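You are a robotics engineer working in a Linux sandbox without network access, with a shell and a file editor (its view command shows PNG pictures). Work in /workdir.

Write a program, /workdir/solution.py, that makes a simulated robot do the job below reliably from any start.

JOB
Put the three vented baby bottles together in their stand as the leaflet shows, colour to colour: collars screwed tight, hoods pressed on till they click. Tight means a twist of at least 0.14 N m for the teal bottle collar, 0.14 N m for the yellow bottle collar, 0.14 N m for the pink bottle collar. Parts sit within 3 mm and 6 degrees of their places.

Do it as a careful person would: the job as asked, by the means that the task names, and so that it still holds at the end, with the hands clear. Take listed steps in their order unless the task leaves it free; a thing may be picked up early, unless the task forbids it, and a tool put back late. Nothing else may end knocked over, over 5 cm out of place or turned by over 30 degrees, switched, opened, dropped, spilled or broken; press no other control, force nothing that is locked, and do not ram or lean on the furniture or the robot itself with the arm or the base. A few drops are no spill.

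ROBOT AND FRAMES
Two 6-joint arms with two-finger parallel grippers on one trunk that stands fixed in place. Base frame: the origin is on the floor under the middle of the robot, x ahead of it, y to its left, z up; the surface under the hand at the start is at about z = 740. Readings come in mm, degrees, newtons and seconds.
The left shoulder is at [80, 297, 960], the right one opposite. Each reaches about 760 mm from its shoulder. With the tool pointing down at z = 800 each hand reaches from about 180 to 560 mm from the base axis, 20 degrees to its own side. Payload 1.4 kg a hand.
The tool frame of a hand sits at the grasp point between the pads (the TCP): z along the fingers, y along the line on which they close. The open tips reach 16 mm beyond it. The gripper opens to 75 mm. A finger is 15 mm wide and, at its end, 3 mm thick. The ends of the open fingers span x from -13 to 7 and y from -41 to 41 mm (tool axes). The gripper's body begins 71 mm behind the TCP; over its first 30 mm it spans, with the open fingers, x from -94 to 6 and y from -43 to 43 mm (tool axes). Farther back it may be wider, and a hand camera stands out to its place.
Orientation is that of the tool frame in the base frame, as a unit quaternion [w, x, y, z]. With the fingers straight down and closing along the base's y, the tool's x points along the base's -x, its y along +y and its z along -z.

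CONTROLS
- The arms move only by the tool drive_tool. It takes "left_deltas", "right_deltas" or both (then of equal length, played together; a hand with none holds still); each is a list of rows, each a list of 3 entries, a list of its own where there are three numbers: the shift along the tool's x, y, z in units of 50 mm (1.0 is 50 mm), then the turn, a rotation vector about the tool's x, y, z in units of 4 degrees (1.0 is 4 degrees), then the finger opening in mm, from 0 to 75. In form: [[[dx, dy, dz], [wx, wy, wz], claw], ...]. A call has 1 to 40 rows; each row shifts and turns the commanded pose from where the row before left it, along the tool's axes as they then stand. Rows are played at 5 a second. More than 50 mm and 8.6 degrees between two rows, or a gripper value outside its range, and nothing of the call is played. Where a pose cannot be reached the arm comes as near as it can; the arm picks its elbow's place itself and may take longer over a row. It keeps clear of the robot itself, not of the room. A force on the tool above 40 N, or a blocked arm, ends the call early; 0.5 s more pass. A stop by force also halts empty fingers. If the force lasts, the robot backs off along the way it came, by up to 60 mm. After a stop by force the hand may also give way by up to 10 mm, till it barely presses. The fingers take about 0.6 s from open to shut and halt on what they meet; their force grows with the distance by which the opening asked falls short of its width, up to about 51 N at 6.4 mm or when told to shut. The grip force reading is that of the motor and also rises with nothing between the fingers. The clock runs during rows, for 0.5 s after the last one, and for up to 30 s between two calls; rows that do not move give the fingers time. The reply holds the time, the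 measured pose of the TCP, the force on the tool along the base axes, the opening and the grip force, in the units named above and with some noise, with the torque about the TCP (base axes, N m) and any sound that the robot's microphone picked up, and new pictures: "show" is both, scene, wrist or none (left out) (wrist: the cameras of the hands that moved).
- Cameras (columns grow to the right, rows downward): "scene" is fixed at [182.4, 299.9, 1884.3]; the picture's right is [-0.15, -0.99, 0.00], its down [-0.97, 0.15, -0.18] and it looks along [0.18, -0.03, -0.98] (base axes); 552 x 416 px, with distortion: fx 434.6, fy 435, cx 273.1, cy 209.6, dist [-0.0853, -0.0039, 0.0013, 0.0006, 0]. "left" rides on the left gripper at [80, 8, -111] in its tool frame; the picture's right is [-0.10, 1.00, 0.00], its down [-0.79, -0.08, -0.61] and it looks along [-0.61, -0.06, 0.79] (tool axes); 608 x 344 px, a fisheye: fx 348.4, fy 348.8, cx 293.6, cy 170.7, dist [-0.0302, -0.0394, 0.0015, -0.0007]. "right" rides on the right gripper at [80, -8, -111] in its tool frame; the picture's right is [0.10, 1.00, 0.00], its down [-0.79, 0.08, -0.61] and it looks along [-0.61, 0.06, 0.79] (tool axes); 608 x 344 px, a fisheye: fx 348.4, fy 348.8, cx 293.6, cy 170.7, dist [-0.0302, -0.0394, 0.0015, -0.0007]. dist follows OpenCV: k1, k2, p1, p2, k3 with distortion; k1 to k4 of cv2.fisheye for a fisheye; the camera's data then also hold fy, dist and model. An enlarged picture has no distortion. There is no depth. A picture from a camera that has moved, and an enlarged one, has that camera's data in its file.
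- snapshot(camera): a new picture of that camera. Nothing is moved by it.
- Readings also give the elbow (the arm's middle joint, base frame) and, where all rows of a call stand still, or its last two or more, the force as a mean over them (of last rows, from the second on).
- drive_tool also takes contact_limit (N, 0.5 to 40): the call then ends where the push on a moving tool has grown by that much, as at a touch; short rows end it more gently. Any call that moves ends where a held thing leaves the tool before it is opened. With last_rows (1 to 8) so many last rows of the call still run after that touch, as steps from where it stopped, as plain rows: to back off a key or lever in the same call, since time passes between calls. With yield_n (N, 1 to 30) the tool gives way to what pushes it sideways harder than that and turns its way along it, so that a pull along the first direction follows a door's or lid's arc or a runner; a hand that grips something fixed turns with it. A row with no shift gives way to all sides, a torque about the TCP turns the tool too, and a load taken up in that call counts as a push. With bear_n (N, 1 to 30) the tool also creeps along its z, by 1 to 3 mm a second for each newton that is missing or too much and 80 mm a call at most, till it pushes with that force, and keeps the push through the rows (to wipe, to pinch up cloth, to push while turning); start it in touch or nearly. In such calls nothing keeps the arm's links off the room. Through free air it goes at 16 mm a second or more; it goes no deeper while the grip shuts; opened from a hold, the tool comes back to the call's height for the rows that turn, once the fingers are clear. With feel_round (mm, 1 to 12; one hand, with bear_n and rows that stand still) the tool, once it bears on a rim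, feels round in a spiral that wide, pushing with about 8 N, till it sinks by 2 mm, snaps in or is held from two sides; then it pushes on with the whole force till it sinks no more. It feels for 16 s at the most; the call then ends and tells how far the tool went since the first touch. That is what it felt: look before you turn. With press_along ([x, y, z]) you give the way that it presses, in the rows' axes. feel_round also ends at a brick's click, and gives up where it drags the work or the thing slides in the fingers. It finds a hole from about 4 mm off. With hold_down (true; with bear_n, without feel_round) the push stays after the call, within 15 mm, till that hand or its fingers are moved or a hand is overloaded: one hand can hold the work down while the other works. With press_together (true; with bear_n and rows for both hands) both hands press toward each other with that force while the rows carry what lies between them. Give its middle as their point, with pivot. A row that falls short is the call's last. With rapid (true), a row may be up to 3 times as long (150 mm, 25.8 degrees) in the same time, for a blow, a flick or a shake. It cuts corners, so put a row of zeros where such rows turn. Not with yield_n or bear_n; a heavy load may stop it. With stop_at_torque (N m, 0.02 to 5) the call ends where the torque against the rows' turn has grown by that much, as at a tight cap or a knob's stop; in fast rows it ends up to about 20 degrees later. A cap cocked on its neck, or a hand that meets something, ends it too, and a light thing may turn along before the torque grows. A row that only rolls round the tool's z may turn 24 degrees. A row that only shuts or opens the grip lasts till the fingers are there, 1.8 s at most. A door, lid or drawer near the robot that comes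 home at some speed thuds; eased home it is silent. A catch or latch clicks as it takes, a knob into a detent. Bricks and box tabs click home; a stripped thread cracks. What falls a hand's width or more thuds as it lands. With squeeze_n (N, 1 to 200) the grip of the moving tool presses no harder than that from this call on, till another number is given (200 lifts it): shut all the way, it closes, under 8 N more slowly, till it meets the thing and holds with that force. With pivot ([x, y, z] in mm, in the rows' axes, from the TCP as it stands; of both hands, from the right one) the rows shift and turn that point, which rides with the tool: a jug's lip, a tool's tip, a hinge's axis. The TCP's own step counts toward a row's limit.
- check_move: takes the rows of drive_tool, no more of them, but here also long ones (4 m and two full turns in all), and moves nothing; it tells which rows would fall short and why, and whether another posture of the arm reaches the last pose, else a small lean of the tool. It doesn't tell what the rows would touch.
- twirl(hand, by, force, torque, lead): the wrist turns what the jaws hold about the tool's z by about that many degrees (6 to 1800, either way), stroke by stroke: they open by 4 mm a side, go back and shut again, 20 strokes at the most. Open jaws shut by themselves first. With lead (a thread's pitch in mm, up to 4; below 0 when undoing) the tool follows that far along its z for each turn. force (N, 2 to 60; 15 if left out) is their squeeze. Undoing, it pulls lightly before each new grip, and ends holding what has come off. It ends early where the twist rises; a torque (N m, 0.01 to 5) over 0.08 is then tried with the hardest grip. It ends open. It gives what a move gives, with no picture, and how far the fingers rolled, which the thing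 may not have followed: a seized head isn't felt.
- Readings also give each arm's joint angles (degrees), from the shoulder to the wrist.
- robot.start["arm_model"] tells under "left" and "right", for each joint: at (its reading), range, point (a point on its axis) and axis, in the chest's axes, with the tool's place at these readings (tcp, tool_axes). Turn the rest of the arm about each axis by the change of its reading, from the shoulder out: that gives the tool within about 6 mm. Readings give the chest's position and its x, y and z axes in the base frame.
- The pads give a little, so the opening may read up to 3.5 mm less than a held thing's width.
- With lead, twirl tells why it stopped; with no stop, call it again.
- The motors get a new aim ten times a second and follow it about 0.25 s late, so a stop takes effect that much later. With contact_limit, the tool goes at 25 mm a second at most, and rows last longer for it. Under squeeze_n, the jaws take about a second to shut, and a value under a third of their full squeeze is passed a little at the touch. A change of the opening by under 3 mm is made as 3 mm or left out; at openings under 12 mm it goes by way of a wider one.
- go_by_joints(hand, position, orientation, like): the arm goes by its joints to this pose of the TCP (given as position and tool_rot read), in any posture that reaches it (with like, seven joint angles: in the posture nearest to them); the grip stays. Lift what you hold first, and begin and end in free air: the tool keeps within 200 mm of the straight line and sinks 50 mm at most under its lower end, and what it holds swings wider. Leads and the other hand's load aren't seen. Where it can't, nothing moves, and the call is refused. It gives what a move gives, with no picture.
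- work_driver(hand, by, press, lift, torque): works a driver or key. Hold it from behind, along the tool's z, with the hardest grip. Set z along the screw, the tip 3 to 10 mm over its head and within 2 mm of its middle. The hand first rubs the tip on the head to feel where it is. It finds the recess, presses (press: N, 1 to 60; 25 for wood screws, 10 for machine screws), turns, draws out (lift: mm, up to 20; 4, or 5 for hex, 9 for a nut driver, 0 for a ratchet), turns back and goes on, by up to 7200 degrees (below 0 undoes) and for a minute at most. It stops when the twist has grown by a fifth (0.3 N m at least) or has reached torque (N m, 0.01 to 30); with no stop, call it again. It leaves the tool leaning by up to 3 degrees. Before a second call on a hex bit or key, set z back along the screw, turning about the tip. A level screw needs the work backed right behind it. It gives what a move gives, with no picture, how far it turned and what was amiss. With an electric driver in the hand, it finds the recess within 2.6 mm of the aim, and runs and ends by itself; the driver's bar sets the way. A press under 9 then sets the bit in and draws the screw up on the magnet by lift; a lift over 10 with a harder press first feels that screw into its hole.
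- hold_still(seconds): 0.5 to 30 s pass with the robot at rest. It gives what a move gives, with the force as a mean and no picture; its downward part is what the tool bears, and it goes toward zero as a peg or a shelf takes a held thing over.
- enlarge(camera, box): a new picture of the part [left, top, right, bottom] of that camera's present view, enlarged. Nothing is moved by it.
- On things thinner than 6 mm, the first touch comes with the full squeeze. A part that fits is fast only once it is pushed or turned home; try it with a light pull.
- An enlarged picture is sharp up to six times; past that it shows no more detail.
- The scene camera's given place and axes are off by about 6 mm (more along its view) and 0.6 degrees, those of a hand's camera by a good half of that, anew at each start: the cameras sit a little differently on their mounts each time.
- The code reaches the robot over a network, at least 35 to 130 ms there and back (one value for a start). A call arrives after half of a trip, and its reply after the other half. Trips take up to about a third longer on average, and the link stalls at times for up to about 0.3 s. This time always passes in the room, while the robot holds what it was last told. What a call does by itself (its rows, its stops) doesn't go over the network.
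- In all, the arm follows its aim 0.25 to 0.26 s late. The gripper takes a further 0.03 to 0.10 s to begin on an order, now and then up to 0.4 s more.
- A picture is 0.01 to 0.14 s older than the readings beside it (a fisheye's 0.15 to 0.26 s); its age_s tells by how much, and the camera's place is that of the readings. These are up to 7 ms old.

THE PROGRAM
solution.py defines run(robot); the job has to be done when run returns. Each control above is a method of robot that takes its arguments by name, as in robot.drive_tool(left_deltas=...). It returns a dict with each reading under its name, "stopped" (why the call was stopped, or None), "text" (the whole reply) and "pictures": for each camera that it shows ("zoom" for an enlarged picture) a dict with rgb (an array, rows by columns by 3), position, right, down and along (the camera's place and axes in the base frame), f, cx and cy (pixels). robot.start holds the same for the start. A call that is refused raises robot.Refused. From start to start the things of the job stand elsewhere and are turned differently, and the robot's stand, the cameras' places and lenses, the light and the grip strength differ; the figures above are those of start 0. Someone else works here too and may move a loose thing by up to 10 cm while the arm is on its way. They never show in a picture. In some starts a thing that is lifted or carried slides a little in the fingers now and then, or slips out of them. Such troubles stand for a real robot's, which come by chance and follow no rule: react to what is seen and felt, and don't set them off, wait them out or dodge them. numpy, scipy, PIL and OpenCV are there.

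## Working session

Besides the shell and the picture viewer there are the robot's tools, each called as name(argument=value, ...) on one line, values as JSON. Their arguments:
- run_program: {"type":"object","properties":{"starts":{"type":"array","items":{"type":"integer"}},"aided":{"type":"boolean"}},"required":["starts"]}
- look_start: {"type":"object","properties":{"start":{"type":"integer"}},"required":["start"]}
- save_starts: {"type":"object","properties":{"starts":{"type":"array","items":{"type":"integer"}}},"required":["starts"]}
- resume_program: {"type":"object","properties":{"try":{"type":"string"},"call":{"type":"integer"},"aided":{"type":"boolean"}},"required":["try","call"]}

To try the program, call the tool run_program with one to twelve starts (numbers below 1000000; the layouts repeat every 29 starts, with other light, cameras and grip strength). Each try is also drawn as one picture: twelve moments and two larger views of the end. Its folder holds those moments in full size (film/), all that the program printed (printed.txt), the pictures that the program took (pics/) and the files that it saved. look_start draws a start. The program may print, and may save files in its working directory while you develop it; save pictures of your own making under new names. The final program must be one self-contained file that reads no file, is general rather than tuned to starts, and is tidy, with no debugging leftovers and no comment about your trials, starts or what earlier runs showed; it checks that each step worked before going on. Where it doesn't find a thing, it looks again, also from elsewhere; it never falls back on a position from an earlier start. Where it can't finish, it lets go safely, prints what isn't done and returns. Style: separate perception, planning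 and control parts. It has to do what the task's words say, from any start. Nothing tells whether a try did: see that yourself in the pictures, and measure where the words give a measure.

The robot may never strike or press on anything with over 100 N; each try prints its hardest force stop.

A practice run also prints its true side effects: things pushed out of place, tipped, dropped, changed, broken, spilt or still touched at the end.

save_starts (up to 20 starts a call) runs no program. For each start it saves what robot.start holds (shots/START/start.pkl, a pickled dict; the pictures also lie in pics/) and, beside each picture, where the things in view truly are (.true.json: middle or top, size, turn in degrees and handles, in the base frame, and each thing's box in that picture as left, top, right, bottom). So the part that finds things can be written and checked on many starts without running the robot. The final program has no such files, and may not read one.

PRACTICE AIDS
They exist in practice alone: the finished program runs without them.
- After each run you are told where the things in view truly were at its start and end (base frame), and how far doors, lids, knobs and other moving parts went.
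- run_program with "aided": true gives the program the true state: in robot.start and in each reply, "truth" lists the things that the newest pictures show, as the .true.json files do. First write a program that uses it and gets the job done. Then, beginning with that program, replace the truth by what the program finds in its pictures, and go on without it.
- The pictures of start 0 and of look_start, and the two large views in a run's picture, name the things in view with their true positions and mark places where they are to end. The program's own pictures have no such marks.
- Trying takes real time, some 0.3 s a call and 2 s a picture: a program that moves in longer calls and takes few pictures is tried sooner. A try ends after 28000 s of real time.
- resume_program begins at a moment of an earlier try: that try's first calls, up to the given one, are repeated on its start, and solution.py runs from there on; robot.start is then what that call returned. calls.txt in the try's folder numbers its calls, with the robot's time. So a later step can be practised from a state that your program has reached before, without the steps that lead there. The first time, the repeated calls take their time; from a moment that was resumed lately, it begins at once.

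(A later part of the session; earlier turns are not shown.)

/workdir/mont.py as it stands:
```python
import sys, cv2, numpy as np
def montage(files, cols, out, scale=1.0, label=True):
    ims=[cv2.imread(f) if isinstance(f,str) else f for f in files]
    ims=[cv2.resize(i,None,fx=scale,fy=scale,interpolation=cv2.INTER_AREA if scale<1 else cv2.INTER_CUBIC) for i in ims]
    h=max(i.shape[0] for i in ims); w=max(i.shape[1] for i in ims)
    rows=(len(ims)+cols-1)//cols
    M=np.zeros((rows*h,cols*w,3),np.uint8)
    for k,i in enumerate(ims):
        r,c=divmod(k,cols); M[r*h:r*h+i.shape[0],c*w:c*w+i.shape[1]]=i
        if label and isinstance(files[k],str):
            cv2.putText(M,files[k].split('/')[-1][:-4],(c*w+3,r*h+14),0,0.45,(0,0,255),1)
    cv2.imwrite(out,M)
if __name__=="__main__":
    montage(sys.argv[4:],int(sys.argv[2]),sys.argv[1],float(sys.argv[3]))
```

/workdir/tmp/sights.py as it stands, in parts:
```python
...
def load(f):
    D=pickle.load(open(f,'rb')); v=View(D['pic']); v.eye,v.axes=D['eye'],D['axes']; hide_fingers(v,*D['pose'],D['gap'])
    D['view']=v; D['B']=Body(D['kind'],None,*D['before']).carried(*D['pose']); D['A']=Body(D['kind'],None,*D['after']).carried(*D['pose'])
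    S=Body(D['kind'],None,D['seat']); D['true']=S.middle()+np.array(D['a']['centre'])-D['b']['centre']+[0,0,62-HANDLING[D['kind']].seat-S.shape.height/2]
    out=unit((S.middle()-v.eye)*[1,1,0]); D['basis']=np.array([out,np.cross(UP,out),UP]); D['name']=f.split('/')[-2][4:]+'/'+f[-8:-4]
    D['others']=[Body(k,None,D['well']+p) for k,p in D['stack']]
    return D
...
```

```bash
cd /workdir && cat src/h_job.py
```

```text
# ======================================================================================
# Control, part 2: the skills. Each checks its outcome and raises Setback if it failed.
# ======================================================================================

class Hands:
    RUN_DOWN = 570 * DEG
    SCREW_PUSH = 11.0
    TIGHT = 0.55
    SCREWED_SEAT = 104.0

    def __init__(self, rig, eyes, planner):
        self.rig, self.arms, self.eyes, self.planner = rig, rig.arms, eyes, planner
        self.last_handled, self.tries_with_grip = None, 0

    def other(self, arm):
        return self.arms["left" if arm.side == "right" else "right"]

    def go(self, arm, goal, more=()):
        arm.travel(self.planner.route(arm, goal, more), free=True)

    def park(self, arm):
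        goal = (WAITING if arm.held else PARKED)[arm.side]
        if np.abs(arm.q - goal).max() > 5 * DEG:
            self.go(arm, goal)

    def use(self, side):
        self.park(self.other(self.arms[side]))
        return self.arms[side]

    def inspect(self, arm, landmark, near):
        """Makes sure from well above that a loose part or a well is still where it was."""
        self.last_handled = arm, landmark
        for q in self.planner.vantages(arm, landmark, near)[:2]:
            self.go(arm, q)
            self.eyes.look(arm)
            if landmark in self.eyes.confirmed or landmark not in self.eyes.merits:
                break
        if landmark not in self.eyes.confirmed:
            for body in self.eyes.known("well") if landmark.kind == "well" else [landmark]:
                self.eyes.forget(body)
            raise Setback(f"the {landmark} is not where it was")

    def reach_for(self, arm, part, held, axes):
        """Brings the open fingers round a part; returns the part as measured on the way."""
        tcp, axes = carrying(held, part, axes)
        arm.grip(opening_for(part))
        self.go(arm, arm.model.joints(tcp - APPROACH * axes[:, 2], axes))
        seen = self.eyes.locate(self.eyes.look(arm), part, 0 if stands(part) else 4 * DEG)
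        if seen is None:
            self.eyes.forget(part)
            raise Setback(f"the {part} is not to be seen in front of the hand")
        tcp, axes = carrying(held, seen, axes)
        arm.glide(tcp + 1.5 * UP, axes)
        arm.settle(PINCH, tcp + axes @ PINCH, 1.8, 1.5)
        return seen

    def close_on(self, arm, part):
        how = HANDLING[part.kind]
        arm.grip(how.width + 7)
        arm.grip(0, how.squeeze)
        if not self.grips(arm, part):
            raise Setback(f"the fingers missed the {part} and stopped {arm.gap:.0f} mm apart")

    def grips(self, arm, part):
        return arm.claw == 0 and HANDLING[part.kind].least < arm.gap < HANDLING[part.kind].width + 5

    def leave(self, arm, part):
        """Opens the fingers and draws them back along themselves."""
        arm.grip(opening_for(part))
        arm.held = None
        tcp, axes = arm.pose()
        arm.glide(tcp - APPROACH * axes[:, 2] + 2 * UP, axes)

    def pick(self, move, well=None):
        """Picks up a loose part, or the top one out of a well."""
        arm, part = self.use(move.side), move.part
        _, axes = self.planner.stance(arm.side, move.held, part)
        self.inspect(arm, well or part, arm.model.joints(*carrying(move.held, part, axes)))
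        part = well.contents()[-1] if well else part
        if part.colour != move.held.colour:
            raise Setback(f"the {move.held} has turned out to be {part.colour}")
        seen = self.reach_for(arm, part, move.held, self.planner.stance(arm.side, move.held, part)[1])
        self.close_on(arm, part)
        tcp, axes = arm.pose()
        arm.held = arm.taken = centred(seen.within(tcp, axes))
        self.tries_with_grip = 0
        if well:
            well.stack.pop()
        self.eyes.forget(part)
        arm.glide(tcp + way_out(part, axes), axes)
        return arm

    def put_down(self, arm, spot):
        """Stands the held part on the table."""
        _, axes = self.planner.stance(arm.side, arm.held, spot)
        for height in (70, 14):
            tcp, axes = carrying(arm.held, spot.moved(spot.foot + height * UP), axes)
            if height == 70:
                self.go(arm, arm.model.joints(tcp, axes))
            else:
                arm.glide(tcp, axes)
            self.eyes.refit_held(self.eyes.look(arm), arm)
        arm.glide(*carrying(arm.held, spot.moved(spot.foot - 2.5 * UP), axes), pace=5)
        part = spot.moved(np.r_[arm.where(arm.held.foot)[:2], spot.foot[2]])
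        self.last_handled = arm, part
        self.leave(arm, part)
        self.eyes.note(part, 3, (2, 2, 0.3))

    def sight_seat(self, arm, well):
        """Measures the held part and, if the picture has room for it, its seat; returns the seat."""
        view = self.eyes.look(arm)
        if not (self.grips(arm, arm.held) and self.eyes.refit_held(view, arm)):
            raise Setback(f"the {arm.held} is not to be seen in the fingers")
        if well not in self.eyes.merits:
            raise Setback(f"the {well} is not where it was")
        return self.eyes.seat(view, well, arm.held)

    def insert(self, arm, well):
        """Sets the held part into a well, or onto what the well holds."""
        self.tries_with_grip += 1
        how = HANDLING[arm.held.kind]
        seat = arm.held.moved(well.at(how.seat), UP)
        _, axes = self.planner.stance(arm.side, arm.held, seat)
        self.inspect(arm, well, arm.model.joints(*carrying(arm.held, seat, axes)))
        seat = seat.moved(well.at(how.seat))
        tcp, axes = carrying(arm.held, seat, self.planner.stance(arm.side, arm.held, seat)[1])
        self.go(arm, arm.model.joints(tcp + way_out(seat, axes), axes))
        self.sight_seat(arm, well)
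        self.rig.heard = ""
        for beyond in (0, 0, 1.3, -1.3):
            home = self.lower(arm, well, axes, beyond)
            if seat.kind == "hood":
                home = "snap" in self.rig.heard or home and self.press_home(arm)
            if home:
                break
        if seat.kind == "hood" and not home:
            raise Setback(f"the {seat} doesn't click")
        well.stack.append(seat.moved(how.seat * UP))
        self.last_handled = arm, seat
        self.leave(arm, seat)
        self.eyes.atlas.loosen(well, (1, 1, 0))
        if seat.kind != "hood":
            self.check_seated(arm, well)

    def lower(self, arm, well, axes, beyond):
        """Lines the held part up over its seat, or a little beyond, and lets it down; tells whether it is home."""
        how, aside = HANDLING[arm.held.kind], beyond * unit(axes[:, 0] * [-1, -1, 0])
        arm.glide(*carrying(arm.held, arm.held.moved(well.at(how.seat + how.narrow + 9), UP), axes), pace=8)
        for _ in range(2):
            mouth = self.sight_seat(arm, well).at(how.mouth) + aside
            if not arm.settle(arm.held.at(how.mouth), mouth + how.narrow * UP, 1.5 if how.narrow > 20 else 0.7):
                break
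        if how.narrow > 20:
            arm.sink(arm.held.foot, mouth[2] + how.narrow - 5)
            arm.glide(*carrying(arm.held, arm.held.moved(mouth - 3 * UP, UP), axes), pace=6)
        else:
            arm.sink(arm.held.at(how.mouth), mouth[2] - 4)
        seat = self.sight_seat(arm, well)
        return misfit(arm.held.carried(*arm.pose()), seat, squeezed=True) < 1

    def press_home(self, arm):
        """Pushes the held hood down harder and harder until it clicks."""
        q = arm.q
        arm.grip(0, 42)
        with contextlib.suppress(Setback):
            for force in (12, 18, 23, 27, 31, 34):
                arm.follow([q, q], push=[force - 3, force])
                if "snap" in self.rig.heard:
                    break
            arm.follow([arm.q] * 3, push=[0.6 * force, 0.25 * force, 0])
        return "snap" in self.rig.heard

    def views_of(self, arm, part):
        """Looks at a part from where the hand is and then, as long as more is asked for, from other sides."""
        yield self.eyes.look(arm)
        for q in self.planner.vantages(arm, part, arm.q):
            self.go(arm, q)
            yield self.eyes.look(arm)

    def check_seated(self, arm, well):
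        """Looks whether the top part in a well sits as it should; if in doubt, from other sides too."""
        part, sightings = well.contents()[-1], []
        for count, view in enumerate(self.views_of(arm, part)):
            sightings += filter(None, [self.eyes.audit(view, well)])
            if len(sightings) == 3 or count == 0 and sightings and sightings[0].misfit < 0.65:
                break
        sightings.sort(key=lambda sighting: sighting.misfit)
        if not sightings or np.median([sighting.misfit for sighting in sightings]) > 1:
            well.stack.pop()
            if sightings:
                self.eyes.note(sightings[len(sightings) // 2].part, 3, (2, 2, 2))
            raise Setback(f"the {part} doesn't sit right")

    def run_down(self, well):
        """Screws a collar down its bottle's neck in the stand, stroke by stroke."""
        collar = well.contents()[-1]
        side, held, axes, stroke = self.planner.screwing(collar)
        arm = self.use(side)
        self.inspect(arm, well, arm.model.joints(*carrying(held, collar, axes)))
        collar = self.reach_for(arm, well.contents()[-1], held, axes)
        top, bottom = collar.at(HANDLING["collar"].grip), well.at(self.SCREWED_SEAT + HANDLING["collar"].grip)
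        strokes = int(np.ceil(self.RUN_DOWN / stroke))
        for k in range(strokes):
            self.close_on(arm, collar)
            centre = np.r_[top[:2], max(top[2] - 5 * k / strokes, bottom[2])]
            arm.orbit(centre, UP, stroke, self.SCREW_PUSH, 5 / strokes, axes)
            arm.follow([arm.q] * 2)
            if k + 1 < strokes:
                arm.grip(opening_for(collar))
                centre[2] = max(centre[2] - 5 / strokes, bottom[2])
                arm.orbit(centre, UP, -stroke, start=rot_z(-stroke) @ axes)
                arm.settle(PINCH, centre, 2.0, 2.0)
        self.leave(arm, collar)
        if not any(self.eyes.collar_height(view, well) < self.SCREWED_SEAT + 2.5 for view in self.views_of(arm, collar)):
            raise Setback(f"the {collar} hasn't gone down its thread")
        self.eyes.unite(well.colour)

    def tighten(self, arm):
        """Has the other hand hold the bottle, and turns the collar until it stops hard."""
        helper = self.other(arm)
        place, axes, stroke, held, helper_axes = self.planner.meeting(arm, helper)
        self.go(arm, arm.model.joints(*carrying(arm.held, place, axes)))
        self.eyes.refit_held(self.eyes.look(arm), arm)
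        tcp, axes = arm.pose()
        bottle, hand = arm.held.carried(tcp, axes), tcp + hand_points(arm.side, WIDEST) @ axes.T
        goal, helper_axes = carrying(held, bottle, helper_axes)
        helper.grip(WIDEST)
        self.go(helper, helper.model.joints(goal - APPROACH * helper_axes[:, 2], helper_axes), [hand, bottle.points(2.5)])
        helper.glide(goal, helper_axes)
        helper.settle(PINCH, goal + helper_axes @ PINCH, 2.5, 2.5)
        try:
            helper.grip(59)
            helper.grip(0, 40)
            if not self.grips(helper, bottle):
                raise Setback(f"the second hand missed the {bottle}")
            arm.grip(0, 42)
            return self.turn_to_stop(arm, bottle.axis, stroke)
        finally:
            if self.grips(arm, bottle):
                self.leave(helper, bottle.moved(bottle.foot))
                self.go(helper, PARKED[helper.side], [hand, bottle.points(2.5)])
            elif self.grips(helper, bottle):
                arm.held = None
                helper.held = helper.taken = bottle.within(*helper.pose())

    def turn_to_stop(self, arm, axis, stroke):
        centre, start = arm.where(PINCH), arm.pose()[1]
        for _ in range(5):
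            for angle in np.arange(0, stroke, 5 * DEG):
                arm.orbit(centre, axis, 5 * DEG, start=turn(-angle * axis) @ start)
                if arm.moment @ axis > self.TIGHT:
                    arm.follow([arm.q] * 2)
                    return
            arm.grip(66)
            arm.orbit(centre, axis, -stroke, start=turn(-stroke * axis) @ start)
            arm.settle(PINCH, centre, 2.0, 2.0)
            self.close_on(arm, arm.held)
        raise Setback(f"the collar of the {arm.held} doesn't come tight")

    def recover(self):
        """After a setback: notes what has left the fingers, and takes the hands up and away from the things."""
        for arm in self.arms.values():
            if arm.held and not self.grips(arm, arm.held):
                self.last_handled = arm, resting(arm.held, arm.where(PINCH)[:2])
                arm.held = None
            with contextlib.suppress(Setback):
                if not arm.held:
                    arm.grip(max(arm.claw, arm.gap + 18))
                if arm.where(PINCH)[2] < 930:
                    path = arm.q + np.outer((3, 6, 9), Planner.RAISE)
                    arm.travel(np.clip(path, JOINT_LOW + DEG, JOINT_HIGH - DEG), pace=14)


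# ======================================================================================
# The job: the leaflet's steps in their order, each for all three bottles.
# ======================================================================================

class Job:
    STEPS = ("bottle", "vent", "teat", "collar", "hood")
    PATIENCE = 28

    def __init__(self, robot):
        atlas = Atlas()
        self.rig = Rig(robot, atlas.models)
        self.eyes = Eyes(robot, self.rig.arms, atlas)
        self.planner = Planner(self.eyes, self.rig.arms)
        self.hands = Hands(self.rig, self.eyes, self.planner)
        self.tight, self.unfound = set(), 0

    def done(self, step, colour):
        kinds = [part.kind for part in self.eyes.stacks[colour]]
        if step == "collar":
            return "capped" in kinds and colour in self.tight
        return step in kinds or step != "hood" and ("capped", colour) in self.eyes.inventory

    def undone(self):
        return [(step, colour) for step in self.STEPS for colour in COLOURS if not self.done(step, colour)]

    def carry_out(self):
        self.survey()
        rounds = collections.Counter()
        while self.undone() and max(rounds.values(), default=0) < self.PATIENCE:
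            step = self.undone()[0][0]
            rounds[step] += 1
            try:
                self.advance(step)
            except Setback as setback:
                print(f"Trying again: {setback}.")
                self.hands.recover()

    def survey(self):
        for arm in self.rig.arms.values():
            arm.travel(np.linspace(arm.q, PARKED[arm.side], 9))
        views = [self.eyes.look(survey=True)]
        self.eyes.slabs = sum(find_fixtures(views), [])
        for arm in self.rig.arms.values():
            for q in LOOKOUTS[arm.side]:
                arm.travel(np.linspace(arm.q, q, 9))
                views.append(self.eyes.look(arm, survey=True))
            arm.travel(np.linspace(arm.q, PARKED[arm.side], 9))
        self.eyes.slabs = sum(find_fixtures(views), [])

    def lookouts(self):
        """Cameras and postures for a search: first round the part last handled, then all over the table."""
        if self.hands.last_handled:
            arm, part = self.hands.last_handled
            for q in self.planner.vantages(arm, part, arm.q):
                yield arm, q
        yield None, None
        for arm in self.rig.arms.values():
            for q in [WAITING[arm.side]] if arm.held else LOOKOUTS[arm.side]:
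                yield arm, q

    def search(self):
        for arm, q in self.lookouts():
            if not self.eyes.missing():
                return
            if arm:
                self.hands.go(self.hands.use(arm.side), q)
            else:
                for arm_in_the_way in self.rig.arms.values():
                    self.hands.park(arm_in_the_way)
            self.eyes.look(arm, toppled=True)

    def advance(self, step):
        """Does the next thing that this step of the leaflet needs."""
        if len(self.eyes.missing()) > self.unfound:
            self.search()
        self.unfound = len(self.eyes.missing())
        wells = [self.eyes.well(colour) for colour in COLOURS if not self.done(step, colour)]
        if None in wells:
            self.unfound = 0
            raise Setback("the stand is not to be seen")
        wells.sort(key=lambda well: -well.foot[0])
        for arm in self.rig.arms.values():
            if arm.held:
                return self.deliver(arm, [well for well in wells if takes(well, arm.held)])
        for well in wells:
            if step == "collar" and top_of(well) == "collar":
                return self.hands.run_down(well)
            if step == "collar" and top_of(well) == "capped":
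                bottle = well.contents()[-1]
                return self.hands.pick(self.planner.move(bottle, 2 * self.planner.grips(bottle)), well)
        self.fetch(step, wells)

    def candidates(self, kind, well, count):
        if kind == "bottle":
            self.name_bottles()
        return self.eyes.known(kind, well.colour)[:1] if kind not in ("vent", "teat") else self.eyes.known(kind)[:count]

    def name_bottles(self):
        """Gives the last bottle the colour that is left over, and looks again at those whose band wasn't seen."""
        bottles = self.eyes.known("bottle")
        named = {body.colour for body in bottles + self.eyes.stacked() if body.kind == "bottle"}
        nameless = [body for body in bottles if not body.colour]
        if len(nameless) == 1 and len(set(COLOURS) - named) == 1:
            nameless[0].colour, = set(COLOURS) - named
        elif nameless and set(COLOURS) - named:
            arm = self.hands.use("left" if nameless[0].foot[1] > 0 else "right")
            self.hands.inspect(arm, nameless[0], arm.q)
            raise Setback("a bottle's colour wasn't known")

    def fetch(self, step, wells):
        errands, homes = [], {}
        for rank, well in enumerate(wells):
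            kind = "capped" if step == "collar" and not well.stack else step
            seat = Body(kind, None if kind in ("vent", "teat") else well.colour, well.at(HANDLING[kind].seat))
            errands += [(part, seat, 3 * rank) for part in self.candidates(kind, well, len(wells))]
            homes[seat] = well
        if not errands:
            self.unfound = 0
            raise Setback(f"no {step} is to be seen")
        move, seat = self.planner.best_move(errands)
        if move.cost > Planner.HOPELESS:
            self.eyes.forget(move.part)
            raise Setback(f"there is no way to take the {move.part} where it seems to be")
        arm = self.hands.pick(move)
        if move.spot:
            self.hands.put_down(arm, move.spot)
        else:
            self.deliver(arm, [homes[seat]])

    def deliver(self, arm, wells):
        """Takes the part in a hand to one of these wells, or failing that stands it on the table."""
        if arm.held.kind == "capped" and arm.held.colour not in self.tight:
            self.hands.tighten(arm)
            self.tight.add(arm.held.colour)
        for well in wells:
            seat = arm.held.moved(well.at(HANDLING[arm.held.kind].seat), UP)
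            if self.hands.tries_with_grip < 2 and self.planner.stance(arm.side, arm.held, seat)[0] < Planner.AWKWARD:
                return self.hands.insert(arm, well)
        self.hands.put_down(arm, self.planner.stopover(arm))

    def stand_back(self):
        """Puts down whatever is still held and takes the hands away."""
        for arm in 2 * list(self.rig.arms.values()):
            try:
                if arm.held:
                    self.hands.put_down(self.hands.use(arm.side), self.planner.stopover(arm))
                self.hands.park(arm)
            except Setback:
                self.hands.recover()

    def report(self):
        undone = [f"{colour} {step}" for step, colour in self.undone()]
        print("Not done: " + ", ".join(undone) + "." if undone else "All three bottles are put together.")


def run(robot):
    job = Job(robot)
    for phase in (job.carry_out, job.stand_back):
        try:
            phase()
        except (Setback, robot.Refused) as trouble:
            print(f"Stopping: {trouble}.")
    job.report()
```

```bash
cd /workdir && cat exp/trace.py | head -150; cat L.sh S.sh; ls runs/039_start5 | head -5; ls runs/039_start5/ck* | tail -20
```

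```text
# ---- development tracing (not part of the final program)
import pickle, time, re, traceback, os
np.set_printoptions(precision=1,suppress=True,linewidth=200)
_LOG=open('log.txt','w'); _S=dict(n=0,clock=0,truth=None,depth=0,pic=0)
def log(*a): print('#%d %.0fs'%(_S['n'],_S['clock']),' '*_S['depth'],*a,file=_LOG,flush=True)
class Logged:
    def __init__(s,robot): s.r=robot; s.start=robot.start; s.Refused=robot.Refused
    def __getattr__(s,name):
        f=getattr(s.r,name)
        def g(**kw):
            r=f(**kw); _S['n']+=1; _S['clock']=r.get('clock',_S['clock'])
            if name=='snapshot': _S['picture']=r['pictures'][kw['camera']]
            if r.get('truth') and name!='drive_tool': _S['truth']=r['truth']
            extra=[l for l in r['text'].split('\n') if l and not re.match(r'(stops so far|clock|left_|right_|chest|taken|left joints|right joints|[\d.]+ times)',l)]
            if extra or r['stopped']: log('[%s]'%name,extra)
            return r
        return g
def tnear(p,r=40):
    return ' | '.join('%s %s t%d z%s'%(t['name'].split()[-1],np.array(t['centre']).astype(int),t['tilt'],t['foot_top_z'][0]) for t in _S['truth'] or [] if flat_distance(t['centre'],p)<r)
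def overlay(view,bodies,name,scale=1.0):
    im=cv2.resize(view.rgb[...,::-1],None,fx=scale,fy=scale,interpolation=cv2.INTER_CUBIC).copy()
    for b in bodies:
        try: px=Edges.of(view,b,[o for o in bodies if o is not b]).pixels
        except Exception: continue
        for u in px: cv2.circle(im,tuple(np.round(((u+.5)*scale-.5)*16).astype(int)),9,(0,0,255),-1,cv2.LINE_AA,4)
    cv2.imwrite(name,im)
def desc(x):
    if isinstance(x,Body): return '%s@%s'%(x,x.foot)+('' if abs(x.axis[2])>.9999 else ' ax%s'%(x.axis/DEG))
    if isinstance(x,Arm): return x.side
    if isinstance(x,Move): return 'Move(%.0f %s %s lean%.0f %s)'%(x.cost,x.side,desc(x.part),np.arctan2(-x.held.axis[0],-x.held.axis[2])/DEG,desc(x.spot) if x.spot else '')
    return '' if isinstance(x,(View,np.ndarray)) else str(x)
def wrap(cls,name,before=None,after=None,nest=False):
    f=getattr(cls,name)
    def g(self,*a,**k):
        if before: before(self,*a,**k)
        _S['depth']+=nest
        try: r=f(self,*a,**k)
        finally: _S['depth']-=nest
        if after: after(self,r,*a,**k)
        return r
    setattr(cls,name,g)
for _n in ('pick','put_down','insert','run_down','tighten','recover'): wrap(Hands,_n,lambda s,*a,_n=_n:log(_n.upper(),*map(desc,a)),nest=True)
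wrap(Job,'search',lambda s:log('SEARCH',s.eyes.missing()),lambda s,r:log('searched; missing',s.eyes.missing()),True)
wrap(Job,'survey',after=lambda s,r:log('SURVEY',[(b,int(s.eyes.merits[b])) for b in s.eyes.atlas.bodies if s.eyes.merits[b]<3],'missing',s.eyes.missing(),'slabs',[x.frame[0] for x in s.eyes.slabs[::4]],'shift',[m.errors[ArmModel.SHIFT] for m in s.eyes.atlas.models.values()]))
_fits=[]
wrap(Fit,'__init__',after=lambda s,r,*a,**k:_fits.append(s) or _fits.__delitem__(slice(0,-8)))
def _look(s,view,arm=None,**k):
    _S['pic']=_S['n']; _S['view']=view; overlay(view,s.atlas.landmarks(view)[:12]+s.stacked()+s.held(),'v%04d.jpg'%_S['n'])
wrap(Eyes,'look',after=_look)
def _loc(s,r,view,guess,*a,**k):
    f=_fits[-1]; _S['locs']=_S.get('locs',[])[-3:]+[(r,max(x.quality for x in _fits[-2:]))]
    if not r and f.count>24 or f.quality<.65 and f.count>24 or np.linalg.norm(f.body.foot-guess.foot)>2.5: log('locate',guess,'q%.2f n%d'%(f.quality,f.count),'d',f.body.foot-guess.foot,*(['ax',f.body.axis[:2]/DEG] if abs(f.body.axis[2])<.99999 else []),'' if r else 'FAILED')
    if not r and f.count>24: overlay(view,[f.body],'f%04d.jpg'%_S['n'],1.5)
wrap(Eyes,'locate',after=_loc)
def _ref0(s,view,arm): _S['held']=arm.held; _fits.clear()
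def _ref(s,r,view,arm):
    _S['hq']=max(f.quality for f in _fits)
    if not r: overlay(view,s.held(),'f%04d.jpg'%_S['n'],1.5)
    if len(_fits)>1 or not r or np.linalg.norm(arm.held.middle()-_S['held'].middle())>1.5: log('held q',np.array([f.quality*100 for f in _fits]).astype(int),'d',arm.held.middle()-_S['held'].middle(),'ang %.1f'%(angle_between(arm.held.axis,_S['held'].axis)/DEG),'' if r else 'FAILED')
wrap(Eyes,'refit_held',_ref0,_ref)
import sys
wrap(Eyes,'forget',lambda s,b:b in s.merits and _S['clock']>45 and sys._getframe(2).f_code.co_name!='pick' and log('FORGOT',desc(b),'in',sys._getframe(2).f_code.co_name,'merit %.1f'%s.merits[b]))
wrap(Eyes,'note',lambda s,b,*a:_S['clock']>45 and log('note',desc(b),a[:1]))
wrap(Arm,'settle',lambda s,*a:_S.update(n0=_S['n']),lambda s,r,spot,goal,*a:r and log('settle x%d'%(_S['n']-_S['n0']),'step mm',np.prod(s.fine_step(spot,goal),0)[Arm.FINE]))
def _tr0(s,goal,moved): _S['aim']=s.aim
def _tr(s,r,goal,moved):
    d=_S.setdefault('drift',{}).setdefault(s.side,[np.eye(3),np.zeros(3)]); R=s.aim[1]@_S['aim'][1].T
    d[0],d[1]=R@d[0],R@(d[1]+[400,0,850]-_S['aim'][0])+s.aim[0]-[400,0,850]
    print(_S['n'],s.side,*np.round((s.q-goal)/DEG,2),*moved.astype(int),*np.round(d[1],2),*np.round(turn_of(d[0])/DEG,2),*np.round(s.q/DEG),file=_TRIM,flush=True)
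_TRIM=open('trim.txt','w'); wrap(Arm,'trim',_tr0,_tr)
wrap(Hands,'close_on',lambda s,arm,part:_S.update(p0=arm.where(PINCH)),lambda s,r,arm,part:log('gap',arm.gap,'crept',arm.where(PINCH)-_S['p0']))
wrap(Eyes,'collar_height',after=lambda s,r,*a:log('collar height %.1f'%r))
wrap(Hands,'lower',after=lambda s,r,arm,well,*a:log('lowered',r,'F',arm.force))
wrap(Hands,'press_home',after=lambda s,r,arm:log('pressed',r))
wrap(Arm,'orbit',after=lambda s,r,centre,axis,angle,*a,**k:log('orbit %.0f'%(angle/DEG),'off',s.where(PINCH)-centre,'M %.2f'%(s.moment@axis),'F',s.force))
KIND=dict(bottle='bottle',tube='vent',teat='teat',collar='collar',hood='hood',stand='stand')
def tfind(kind,p):
    c=[t for t in _S['truth'] or [] if KIND.get(t['name'].split()[-1])==kind and np.linalg.norm(t['centre']-p)<35]
    return min(c,key=lambda t:np.linalg.norm(t['centre']-p)) if c else None
def _sight(s,r,arm,well):
    h=arm.held.carried(*arm.pose()); view=_S['view']; out=unit((h.middle()-view.eye)*[1,1,0]); B=np.array([out,np.cross(UP,out),UP])
    e=68 if h.kind=='vent' else 0; msg=['sight',h.kind,'lean %.0f'%(np.arccos(-arm.held.axis[2])/DEG),'est',B@(h.at(e)-r.at(e)),'tilt',(B@h.axis/DEG)[:2]]
    a,b=tfind(h.kind,h.middle()),tfind('bottle',well.at(62)) if well.stack and h.kind!='bottle' else None
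    if a and b:
        true=np.array(a['centre'])-b['centre']+[0,0,54+8-HANDLING[h.kind].seat-h.shape.height/2]
        msg+=['ERR',B@(h.middle()-r.middle()-true),'truetilt',a['tilt']]
        pickle.dump(dict(pic=_S['picture'],eye=view.eye,axes=view.axes,pose=arm.pose(),gap=arm.gap,kind=h.kind,before=(_S['held'].foot,_S['held'].axis),after=(arm.held.foot,arm.held.axis),well=well.foot,stack=[(x.kind,x.foot) for x in well.stack],seat=r.foot,a=a,b=b),open('s%04d.pkl'%_S['n'],'wb'))
    log(*msg,'q%.0f'%(100*_S['hq']))
wrap(Hands,'sight_seat',after=_sight)
_cs=Hands.check_seated
def _check(s,arm,well):
    try: _cs(s,arm,well)
    finally: log('truth:',tnear(well.foot))
def _fos(s,r,view,seat):
    f=max(_fits,key=lambda f:f.quality); m=HANDLING[seat.kind].mouth
    log('onseat',seat,'q%.2f n%d'%(f.quality,f.count),'d',f.body.at(m)-seat.at(m),'ax',f.body.axis[:2]/DEG,'' if r else 'FAILED')
    if not r: overlay(view,[f.body],'f%04d.jpg'%_S['n'],1.5)
wrap(Eyes,'find_on_seat',lambda *a:_fits.clear(),_fos)
Hands.check_seated=_check
_print=print
def _p(*a): log('>>>',*a); _print(*a)
class Pick(pickle.Pickler):
    def reducer_override(s,o):
        if isinstance(o,Shape): return (str,('SHAPE',))
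        if type(o).__module__==Job.__module__ and not isinstance(o,type):
            return (dict,(),None,None,iter([('__cls',type(o).__name__),('__vars',[(k,[*v.items()] if k=='merits' else v) for k,v in vars(o).items() if k!='robot'])]))
        return NotImplemented
def revive(o,robot,memo):
    if id(o) in memo: return memo[id(o)]
    if isinstance(o,dict) and '__cls' in o:
        c=globals()[o['__cls']]; x=memo[id(o)]=c.__new__(c)
        for k,v in o['__vars']: v=revive(v,robot,memo); setattr(x,k,dict(v) if k=='merits' else v)
        if c is Body: x.shape=SHAPES[x.kind]
        elif c in (Rig,Eyes): x.robot=robot
        return x
    if isinstance(o,dict): x=memo[id(o)]={}; x.update({k:revive(v,robot,memo) for k,v in o.items()}); return x
    if isinstance(o,list): x=memo[id(o)]=[]; x.extend(revive(v,robot,memo) for v in o); return x
    if type(o) is tuple: return tuple(revive(v,robot,memo) for v in o)
    return o
def _ck(s,step):
    Pick(open('ck%04d.pkl'%_S['n'],'wb')).dump(s); log('== advance',step,'cpu %.0f'%time.process_time())
    if step==STOP_AT or _S['n']>1150: raise KeyboardInterrupt
wrap(Job,'advance',_ck)
RESUME=STOP_AT=None
if os.path.exists('/workdir/exp/options.py'): exec(open('/workdir/exp/options.py').read())
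def run(robot):
    global print
    robot=Logged(robot); job=Job(robot)
    if RESUME:
        raw=pickle.load(open(RESUME,'rb')); job=revive(raw,robot,{}); Job.survey=lambda s:None; _S['n']=int(RESUME[-8:-4])
        robot.start=pickle.load(open(os.path.dirname(RESUME)+'/start.pkl','rb'))
    pickle.dump(dict(pictures=dict(scene=robot.start['pictures']['scene'])),open('start.pkl','wb'))
    print=lambda *a,**k: _print(*a,**k) if k else _p(*a)
    for phase in (job.carry_out,job.stand_back):
        try: phase()
        except (Setback,robot.Refused) as trouble: print('Stopping:',trouble)
        except KeyboardInterrupt: break
        except Exception: print(traceback.format_exc()[-900:]); break
    job.report()
#!/bin/bash
# L.sh run_dir from to [exclude regex]
awk -v a=$2 -v b=$3 '{n=substr($1,2)+0} n>=a&&n<=b' runs/$1/log.txt | grep -vE "RECOVER|advance|forget|${4:-XXXX}" | sed 's/  */ /g; s/stand \[[^|]*| //; s/\[ /[/g' | cut -c1-200
#!/bin/bash
# S.sh run-prefix : one-screen summary of each start's log
for d in runs/$1*; do echo "== $d $(tail -1 $d/log.txt | cut -c1-150)"; grep -E ">>>|SEARCH|FORGOT|PUT_DOWN|Traceback|Error|thud|crack|force on" $d/log.txt | grep -v "All three" | sed 's/  */ /g; s/Trying again: //; s/\[ /[/g' | cut -c1-${2:-130} | head -${3:-14}; done
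calls.txt
ck0028.pkl
ck0052.pkl
ck0077.pkl
ck0112.pkl
runs/039_start5/ck0356.pkl
runs/039_start5/ck0381.pkl
runs/039_start5/ck0407.pkl
runs/039_start5/ck0412.pkl
runs/039_start5/ck0437.pkl
runs/039_start5/ck0463.pkl
runs/039_start5/ck0468.pkl
runs/039_start5/ck0472.pkl
runs/039_start5/ck0497.pkl
runs/039_start5/ck0523.pkl
runs/039_start5/ck0528.pkl
runs/039_start5/ck0553.pkl
runs/039_start5/ck0579.pkl
runs/039_start5/ck0584.pkl
runs/039_start5/ck0609.pkl
runs/039_start5/ck0635.pkl
runs/039_start5/ck0640.pkl
runs/039_start5/ck0665.pkl
runs/039_start5/ck0670.pkl
runs/039_start5/ck0695.pkl
```

```bash
cd /workdir && ./L.sh 039_start5 280 300 | cut -c1-220 | head -70
```

```text
#283 576s FORGOT teat@[817.9 807.8 759.8] ax[-14.4 -51.7 -20. ] in review merit 0.6
#283 576s onseat teat q0.54 n41 d [-0.3 -1. -1.3] ax [0.1 -2.8] FAILED
#285 582s onseat teat q0.61 n36 d [-3.6 -1.1 -5.2] ax [8.1 -8.5] FAILED
#287 588s onseat teat q0.58 n26 d [-3.7 0.9 2.3] ax [-1.5 -4. ] FAILED
#289 593s onseat teat q0.54 n44 d [-0.1 0.2 -1.8] ax [0.5 -1.2] FAILED
#291 598s onseat teat q0.00 n0 d [0. 0. 0.] ax [0. 0.] FAILED
#293 602s searched; missing []
#293 602s FORGOT teat@[607. -98.9 740.1] in fetch merit 1.8
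#293 602s >>> Trying again: there is no way to take the teat where it seems to be.
#295 608s SEARCH [teat]
#298 616s note teat@[153.4 806.3 758.8] ax[-12.6 -53.3 -17. ] (0.6254739165306091,)
#298 616s onseat teat q0.37 n43 d [-3.6 -3.6 -3.5] ax [6.5 7.6] FAILED
#300 621s locate pink bottle q0.84 n32 d [1.3 -8.7 -0.2] 
#300 621s onseat teat q0.60 n28 d [-2.8 -4. -6. ] ax [-6.1 -6.5] FAILED
```

```bash
cd /workdir && ./L.sh 039_start5 225 283 "sight|settle|gap|onseat" | cut -c1-200 | head -50; ls runs/039_start5/ck* | head -20; grep SURVEY runs/039_start5/log.txt
```

```text
#225 465s truth: bottle [479 169 802] t0 z748.0 | tube [479 169 827] t0 z784.0 | teat [480 170 878] t0 z858.0
#225 465s PICK Move(4 right teat@[664.4 -211.5 739.9] lean40 )
#234 483s INSERT right teal well@[461.7 92.2 739.8]
#249 512s lowered False F [-2. -3. 0.5]
#265 545s lowered True F [-1.2 -0.3 1.3]
#268 550s truth: bottle [463 90 802] t0 z748.0 | tube [463 91 827] t0 z784.0 | teat [464 91 878] t0 z858.0
#268 550s FORGOT teat@[611.4 -102.9 740. ] in fetch merit 40.9
#268 550s >>> Trying again: there is no way to take the teat where it seems to be.
#270 555s SEARCH [teat]
#274 563s note teat@[817.9 807.8 759.8] ax[-14.4 -51.7 -20. ] (0.6334628462791443,)
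#274 563s locate pink bottle q0.83 n35 d [1.8 -10.1 -0.4] 
#276 570s note teat@[604.4 -94.4 740.1] (np.float64(0.7952586400012175),)
#276 570s locate pink bottle q0.83 n58 d [-2.7 3. 0.1] 
#283 576s FORGOT teat@[817.9 807.8 759.8] ax[-14.4 -51.7 -20. ] in review merit 0.6
runs/039_start5/ck0028.pkl
runs/039_start5/ck0052.pkl
runs/039_start5/ck0077.pkl
runs/039_start5/ck0112.pkl
runs/039_start5/ck0145.pkl
runs/039_start5/ck0172.pkl
runs/039_start5/ck0199.pkl
runs/039_start5/ck0225.pkl
runs/039_start5/ck0268.pkl
runs/039_start5/ck0270.pkl
runs/039_start5/ck0295.pkl
runs/039_start5/ck0321.pkl
runs/039_start5/ck0326.pkl
runs/039_start5/ck0351.pkl
runs/039_start5/ck0356.pkl
runs/039_start5/ck0381.pkl
runs/039_start5/ck0407.pkl
runs/039_start5/ck0412.pkl
runs/039_start5/ck0437.pkl
runs/039_start5/ck0463.pkl
#28 64s  SURVEY [(vent, 2), (teal bottle, 1)] missing [] slabs [array([504., 423., 822.]), array([659.9,  90.1, 870. ])] shift [array([ 0.9,  2.4, -1.3]), array([-4. ,  2.3, -1.7])]
```

View /workdir/shots/5/pics/000_scene.png

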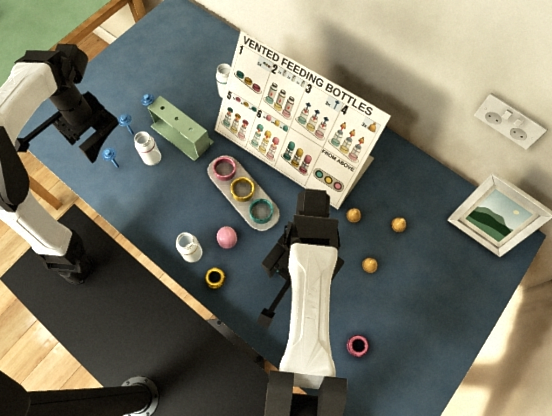

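```bash
cd /workdir && cat tmp/off.py; cat tmp/t9.py; python3 -c "
import json
for t in json.load(open('shots/5/pics/000_scene.true.json'))['things'] if isinstance(json.load(open('shots/5/pics/000_scene.true.json')),dict) else json.load(open('shots/5/pics/000_scene.true.json')): print({k:v for k,v in t.items() if k not in ('box',)})
" | cut -c1-250
```

```text
import sys,glob,pickle,time; sys.path.insert(0,'/workdir')
from mont import montage
for f in sorted(glob.glob('/workdir/src/[a-g]_*.py')):
    if 'd_control' not in f: exec(compile(open(f).read(),f,'exec'))
exec(open('/workdir/exp/dev.py').read())
SURV={int(f.split('start')[1].split('/')[0]):f for f in sorted(glob.glob('/workdir/runs/02[34]_start*/survey.pkl'))}
def survey(i): return pickle.load(open(SURV[i],'rb'))
def draw(view,bodies,scale=1.0):
    overlay(view,bodies,'/workdir/tmp/_o.png',scale); return cv2.imread('/workdir/tmp/_o.png')
def tbodies(D):
    T=list(D['truth'].values()); B=truth_bodies([t for t in T if t['tilt']<3]); return B
exec(open('/workdir/tmp/off.py').read())
import json
class FakeArm:
    held=None; gap=75
    def __init__(s,side,model): s.side,s.model,s.q=side,model,PARKED[side]
def world(i):
    T={}
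    for c in ('scene','left','right'):
        for t in json.load(open(f'/workdir/shots/{i}/pics/000_{c}.true.json'))['things']: T[(t['name'],tuple(t['centre']))]=t
    at=Atlas(); arms={s:FakeArm(s,at.models[s]) for s in SIDES}; E=Eyes(None,arms,at)
    for b in truth_bodies(T.values()):
        if b.foot[2]<745: b.foot[2]=740
        E.note(b,5)
    v=View(pickle.load(open(f'/workdir/shots/{i}/start.pkl','rb'))['pictures']['scene']); E.slabs=sum(find_fixtures([v]),[])
    return E,Planner(E,arms),arms
def sim(i):
    E,P,arms=world(i); log=[]; t0=time.time()
    for kind in ('bottle','vent','teat','collar','hood'):
        todo=sorted(COLOURS,key=lambda c:-E.well(c).foot[0])
        for n in range(9):
            if not todo: break
            seats={c:Body(kind,c if kind not in('vent','teat') else None,E.well(c).at(HANDLING[kind].seat)) for c in todo}
            try: m,seat=P.best_move([(p,seats[c],3*k) for k,c in enumerate(todo) for p in E.known(kind,seats[c].colour)])
            except Setback as e: log.append('FAIL '+str(e)); break
            lean=round(np.arctan2(-m.held.axis[0],-m.held.axis[2])/DEG); log.append(f"{kind[0]}{m.side[0].upper()}{lean}{'*' if m.spot else ''}:{m.cost:.0f}"); E.forget(m.part)
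            if m.cost>200: log.append('FAIL'); break
            if m.spot: E.note(m.spot,5); continue
            c=[c for c in todo if seats[c] is seat][0]; todo.remove(c); E.stacks[c].append(seat.moved(seat.foot-E.well(c).foot))
            if kind=='collar':
                side,held,axes,angle=P.screwing(seat); log.append(f"S{side[0]}{round(np.arccos(-held.axis[2])/DEG)}/{angle/DEG:.0f}")
                cap=Body('capped',c,E.well(c).at(8)); g=P.grips(cap); m=P.move(cap,2*g); E.stacks[c].clear(); A=arms[m.side]; A.held=m.held
                pl,ax,an,h,hx=P.meeting(A,arms['left' if m.side=='right' else 'right']); A.held=None; log.append(f"M{m.cost:.0f}@{pl.at(105.5).round()}/{an/DEG:.0f}".replace(' ','').replace('.',',')); E.stacks[c].append(cap.moved(8*UP))
    print(i,'%.0fs'%(time.time()-t0),' '.join(log),flush=True)
if __name__=='__main__':
    for i in (map(int,sys.argv[1:]) if sys.argv[1:] else range(20)): sim(i)
{'name': 'bottle stand', 'centre': [479.0, 170.0, 756.0], 'size': [255.0, 90.0, 32.0], 'yaw': 78.0, 'tilt': 0, 'foot_top_z': [740.0, 772.0]}
{'name': 'teal vented bottle', 'centre': [700.0, 421.0, 794.0], 'size': [52.0, 52.0, 108.0], 'yaw': -168.0, 'tilt': 0, 'foot_top_z': [740.0, 848.0]}
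{'name': 'vent tube', 'centre': [500.0, 525.0, 798.0], 'size': [38.0, 38.0, 87.0], 'yaw': 37.0, 'tilt': 9, 'foot_top_z': [751.0, 845.0]}
{'name': 'latex teat', 'centre': [669.0, -212.0, 760.0], 'size': [38.0, 38.0, 40.0], 'yaw': -78.0, 'tilt': 0, 'foot_top_z': [740.0, 780.0]}
{'name': 'yellow vented bottle', 'centre': [268.0, 161.0, 794.0], 'size': [52.0, 52.0, 108.0], 'yaw': 127.0, 'tilt': 0, 'foot_top_z': [740.0, 848.0]}
{'name': 'vent tube', 'centre': [317.0, 496.0, 783.0], 'size': [38.0, 38.0, 87.0], 'yaw': 6.0, 'tilt': 0, 'foot_top_z': [740.0, 827.0]}
{'name': 'latex teat', 'centre': [530.0, -214.0, 760.0], 'size': [38.0, 38.0, 40.0], 'yaw': -71.0, 'tilt': 0, 'foot_top_z': [740.0, 780.0]}
{'name': 'pink vented bottle', 'centre': [399.0, 440.0, 794.0], 'size': [52.0, 52.0, 108.0], 'yaw': -96.0, 'tilt': 0, 'foot_top_z': [740.0, 848.0]}
{'name': 'vent tube', 'centre': [418.0, 541.0, 783.0], 'size': [38.0, 38.0, 87.0], 'yaw': 8.0, 'tilt': 0, 'foot_top_z': [740.0, 827.0]}
{'name': 'latex teat', 'centre': [615.0, -103.0, 760.0], 'size': [38.0, 38.0, 40.0], 'yaw': -75.0, 'tilt': 0, 'foot_top_z': [740.0, 780.0]}
{'name': 'teal bottle collar', 'centre': [386.0, -24.0, 750.0], 'size': [50.0, 50.0, 20.0], 'yaw': -153.0, 'tilt': 0, 'foot_top_z': [740.0, 760.0]}
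{'name': 'teal teat hood', 'centre': [268.0, -187.0, 762.0], 'size': [51.0, 51.0, 45.0], 'yaw': 16.0, 'tilt': 0, 'foot_top_z': [740.0, 785.0]}
{'name': 'yellow bottle collar', 'centre': [255.0, 70.0, 750.0], 'size': [50.0, 50.0, 20.0], 'yaw': -39.0, 'tilt': 0, 'foot_top_z': [740.0, 760.0]}
{'name': 'yellow teat hood', 'centre': [487.0, -87.0, 762.0], 'size': [51.0, 51.0, 45.0], 'yaw': -68.0, 'tilt': 0, 'foot_top_z': [740.0, 785.0]}
{'name': 'pink bottle collar', 'centre': [346.0, -303.0, 750.0], 'size': [50.0, 50.0, 20.0], 'yaw': 124.0, 'tilt': 0, 'foot_top_z': [740.0, 760.0]}
{'name': 'pink teat hood', 'centre': [353.0, 115.0, 762.0], 'size': [51.0, 51.0, 45.0], 'yaw': -180.0, 'tilt': 0, 'foot_top_z': [740.0, 785.0]}
```

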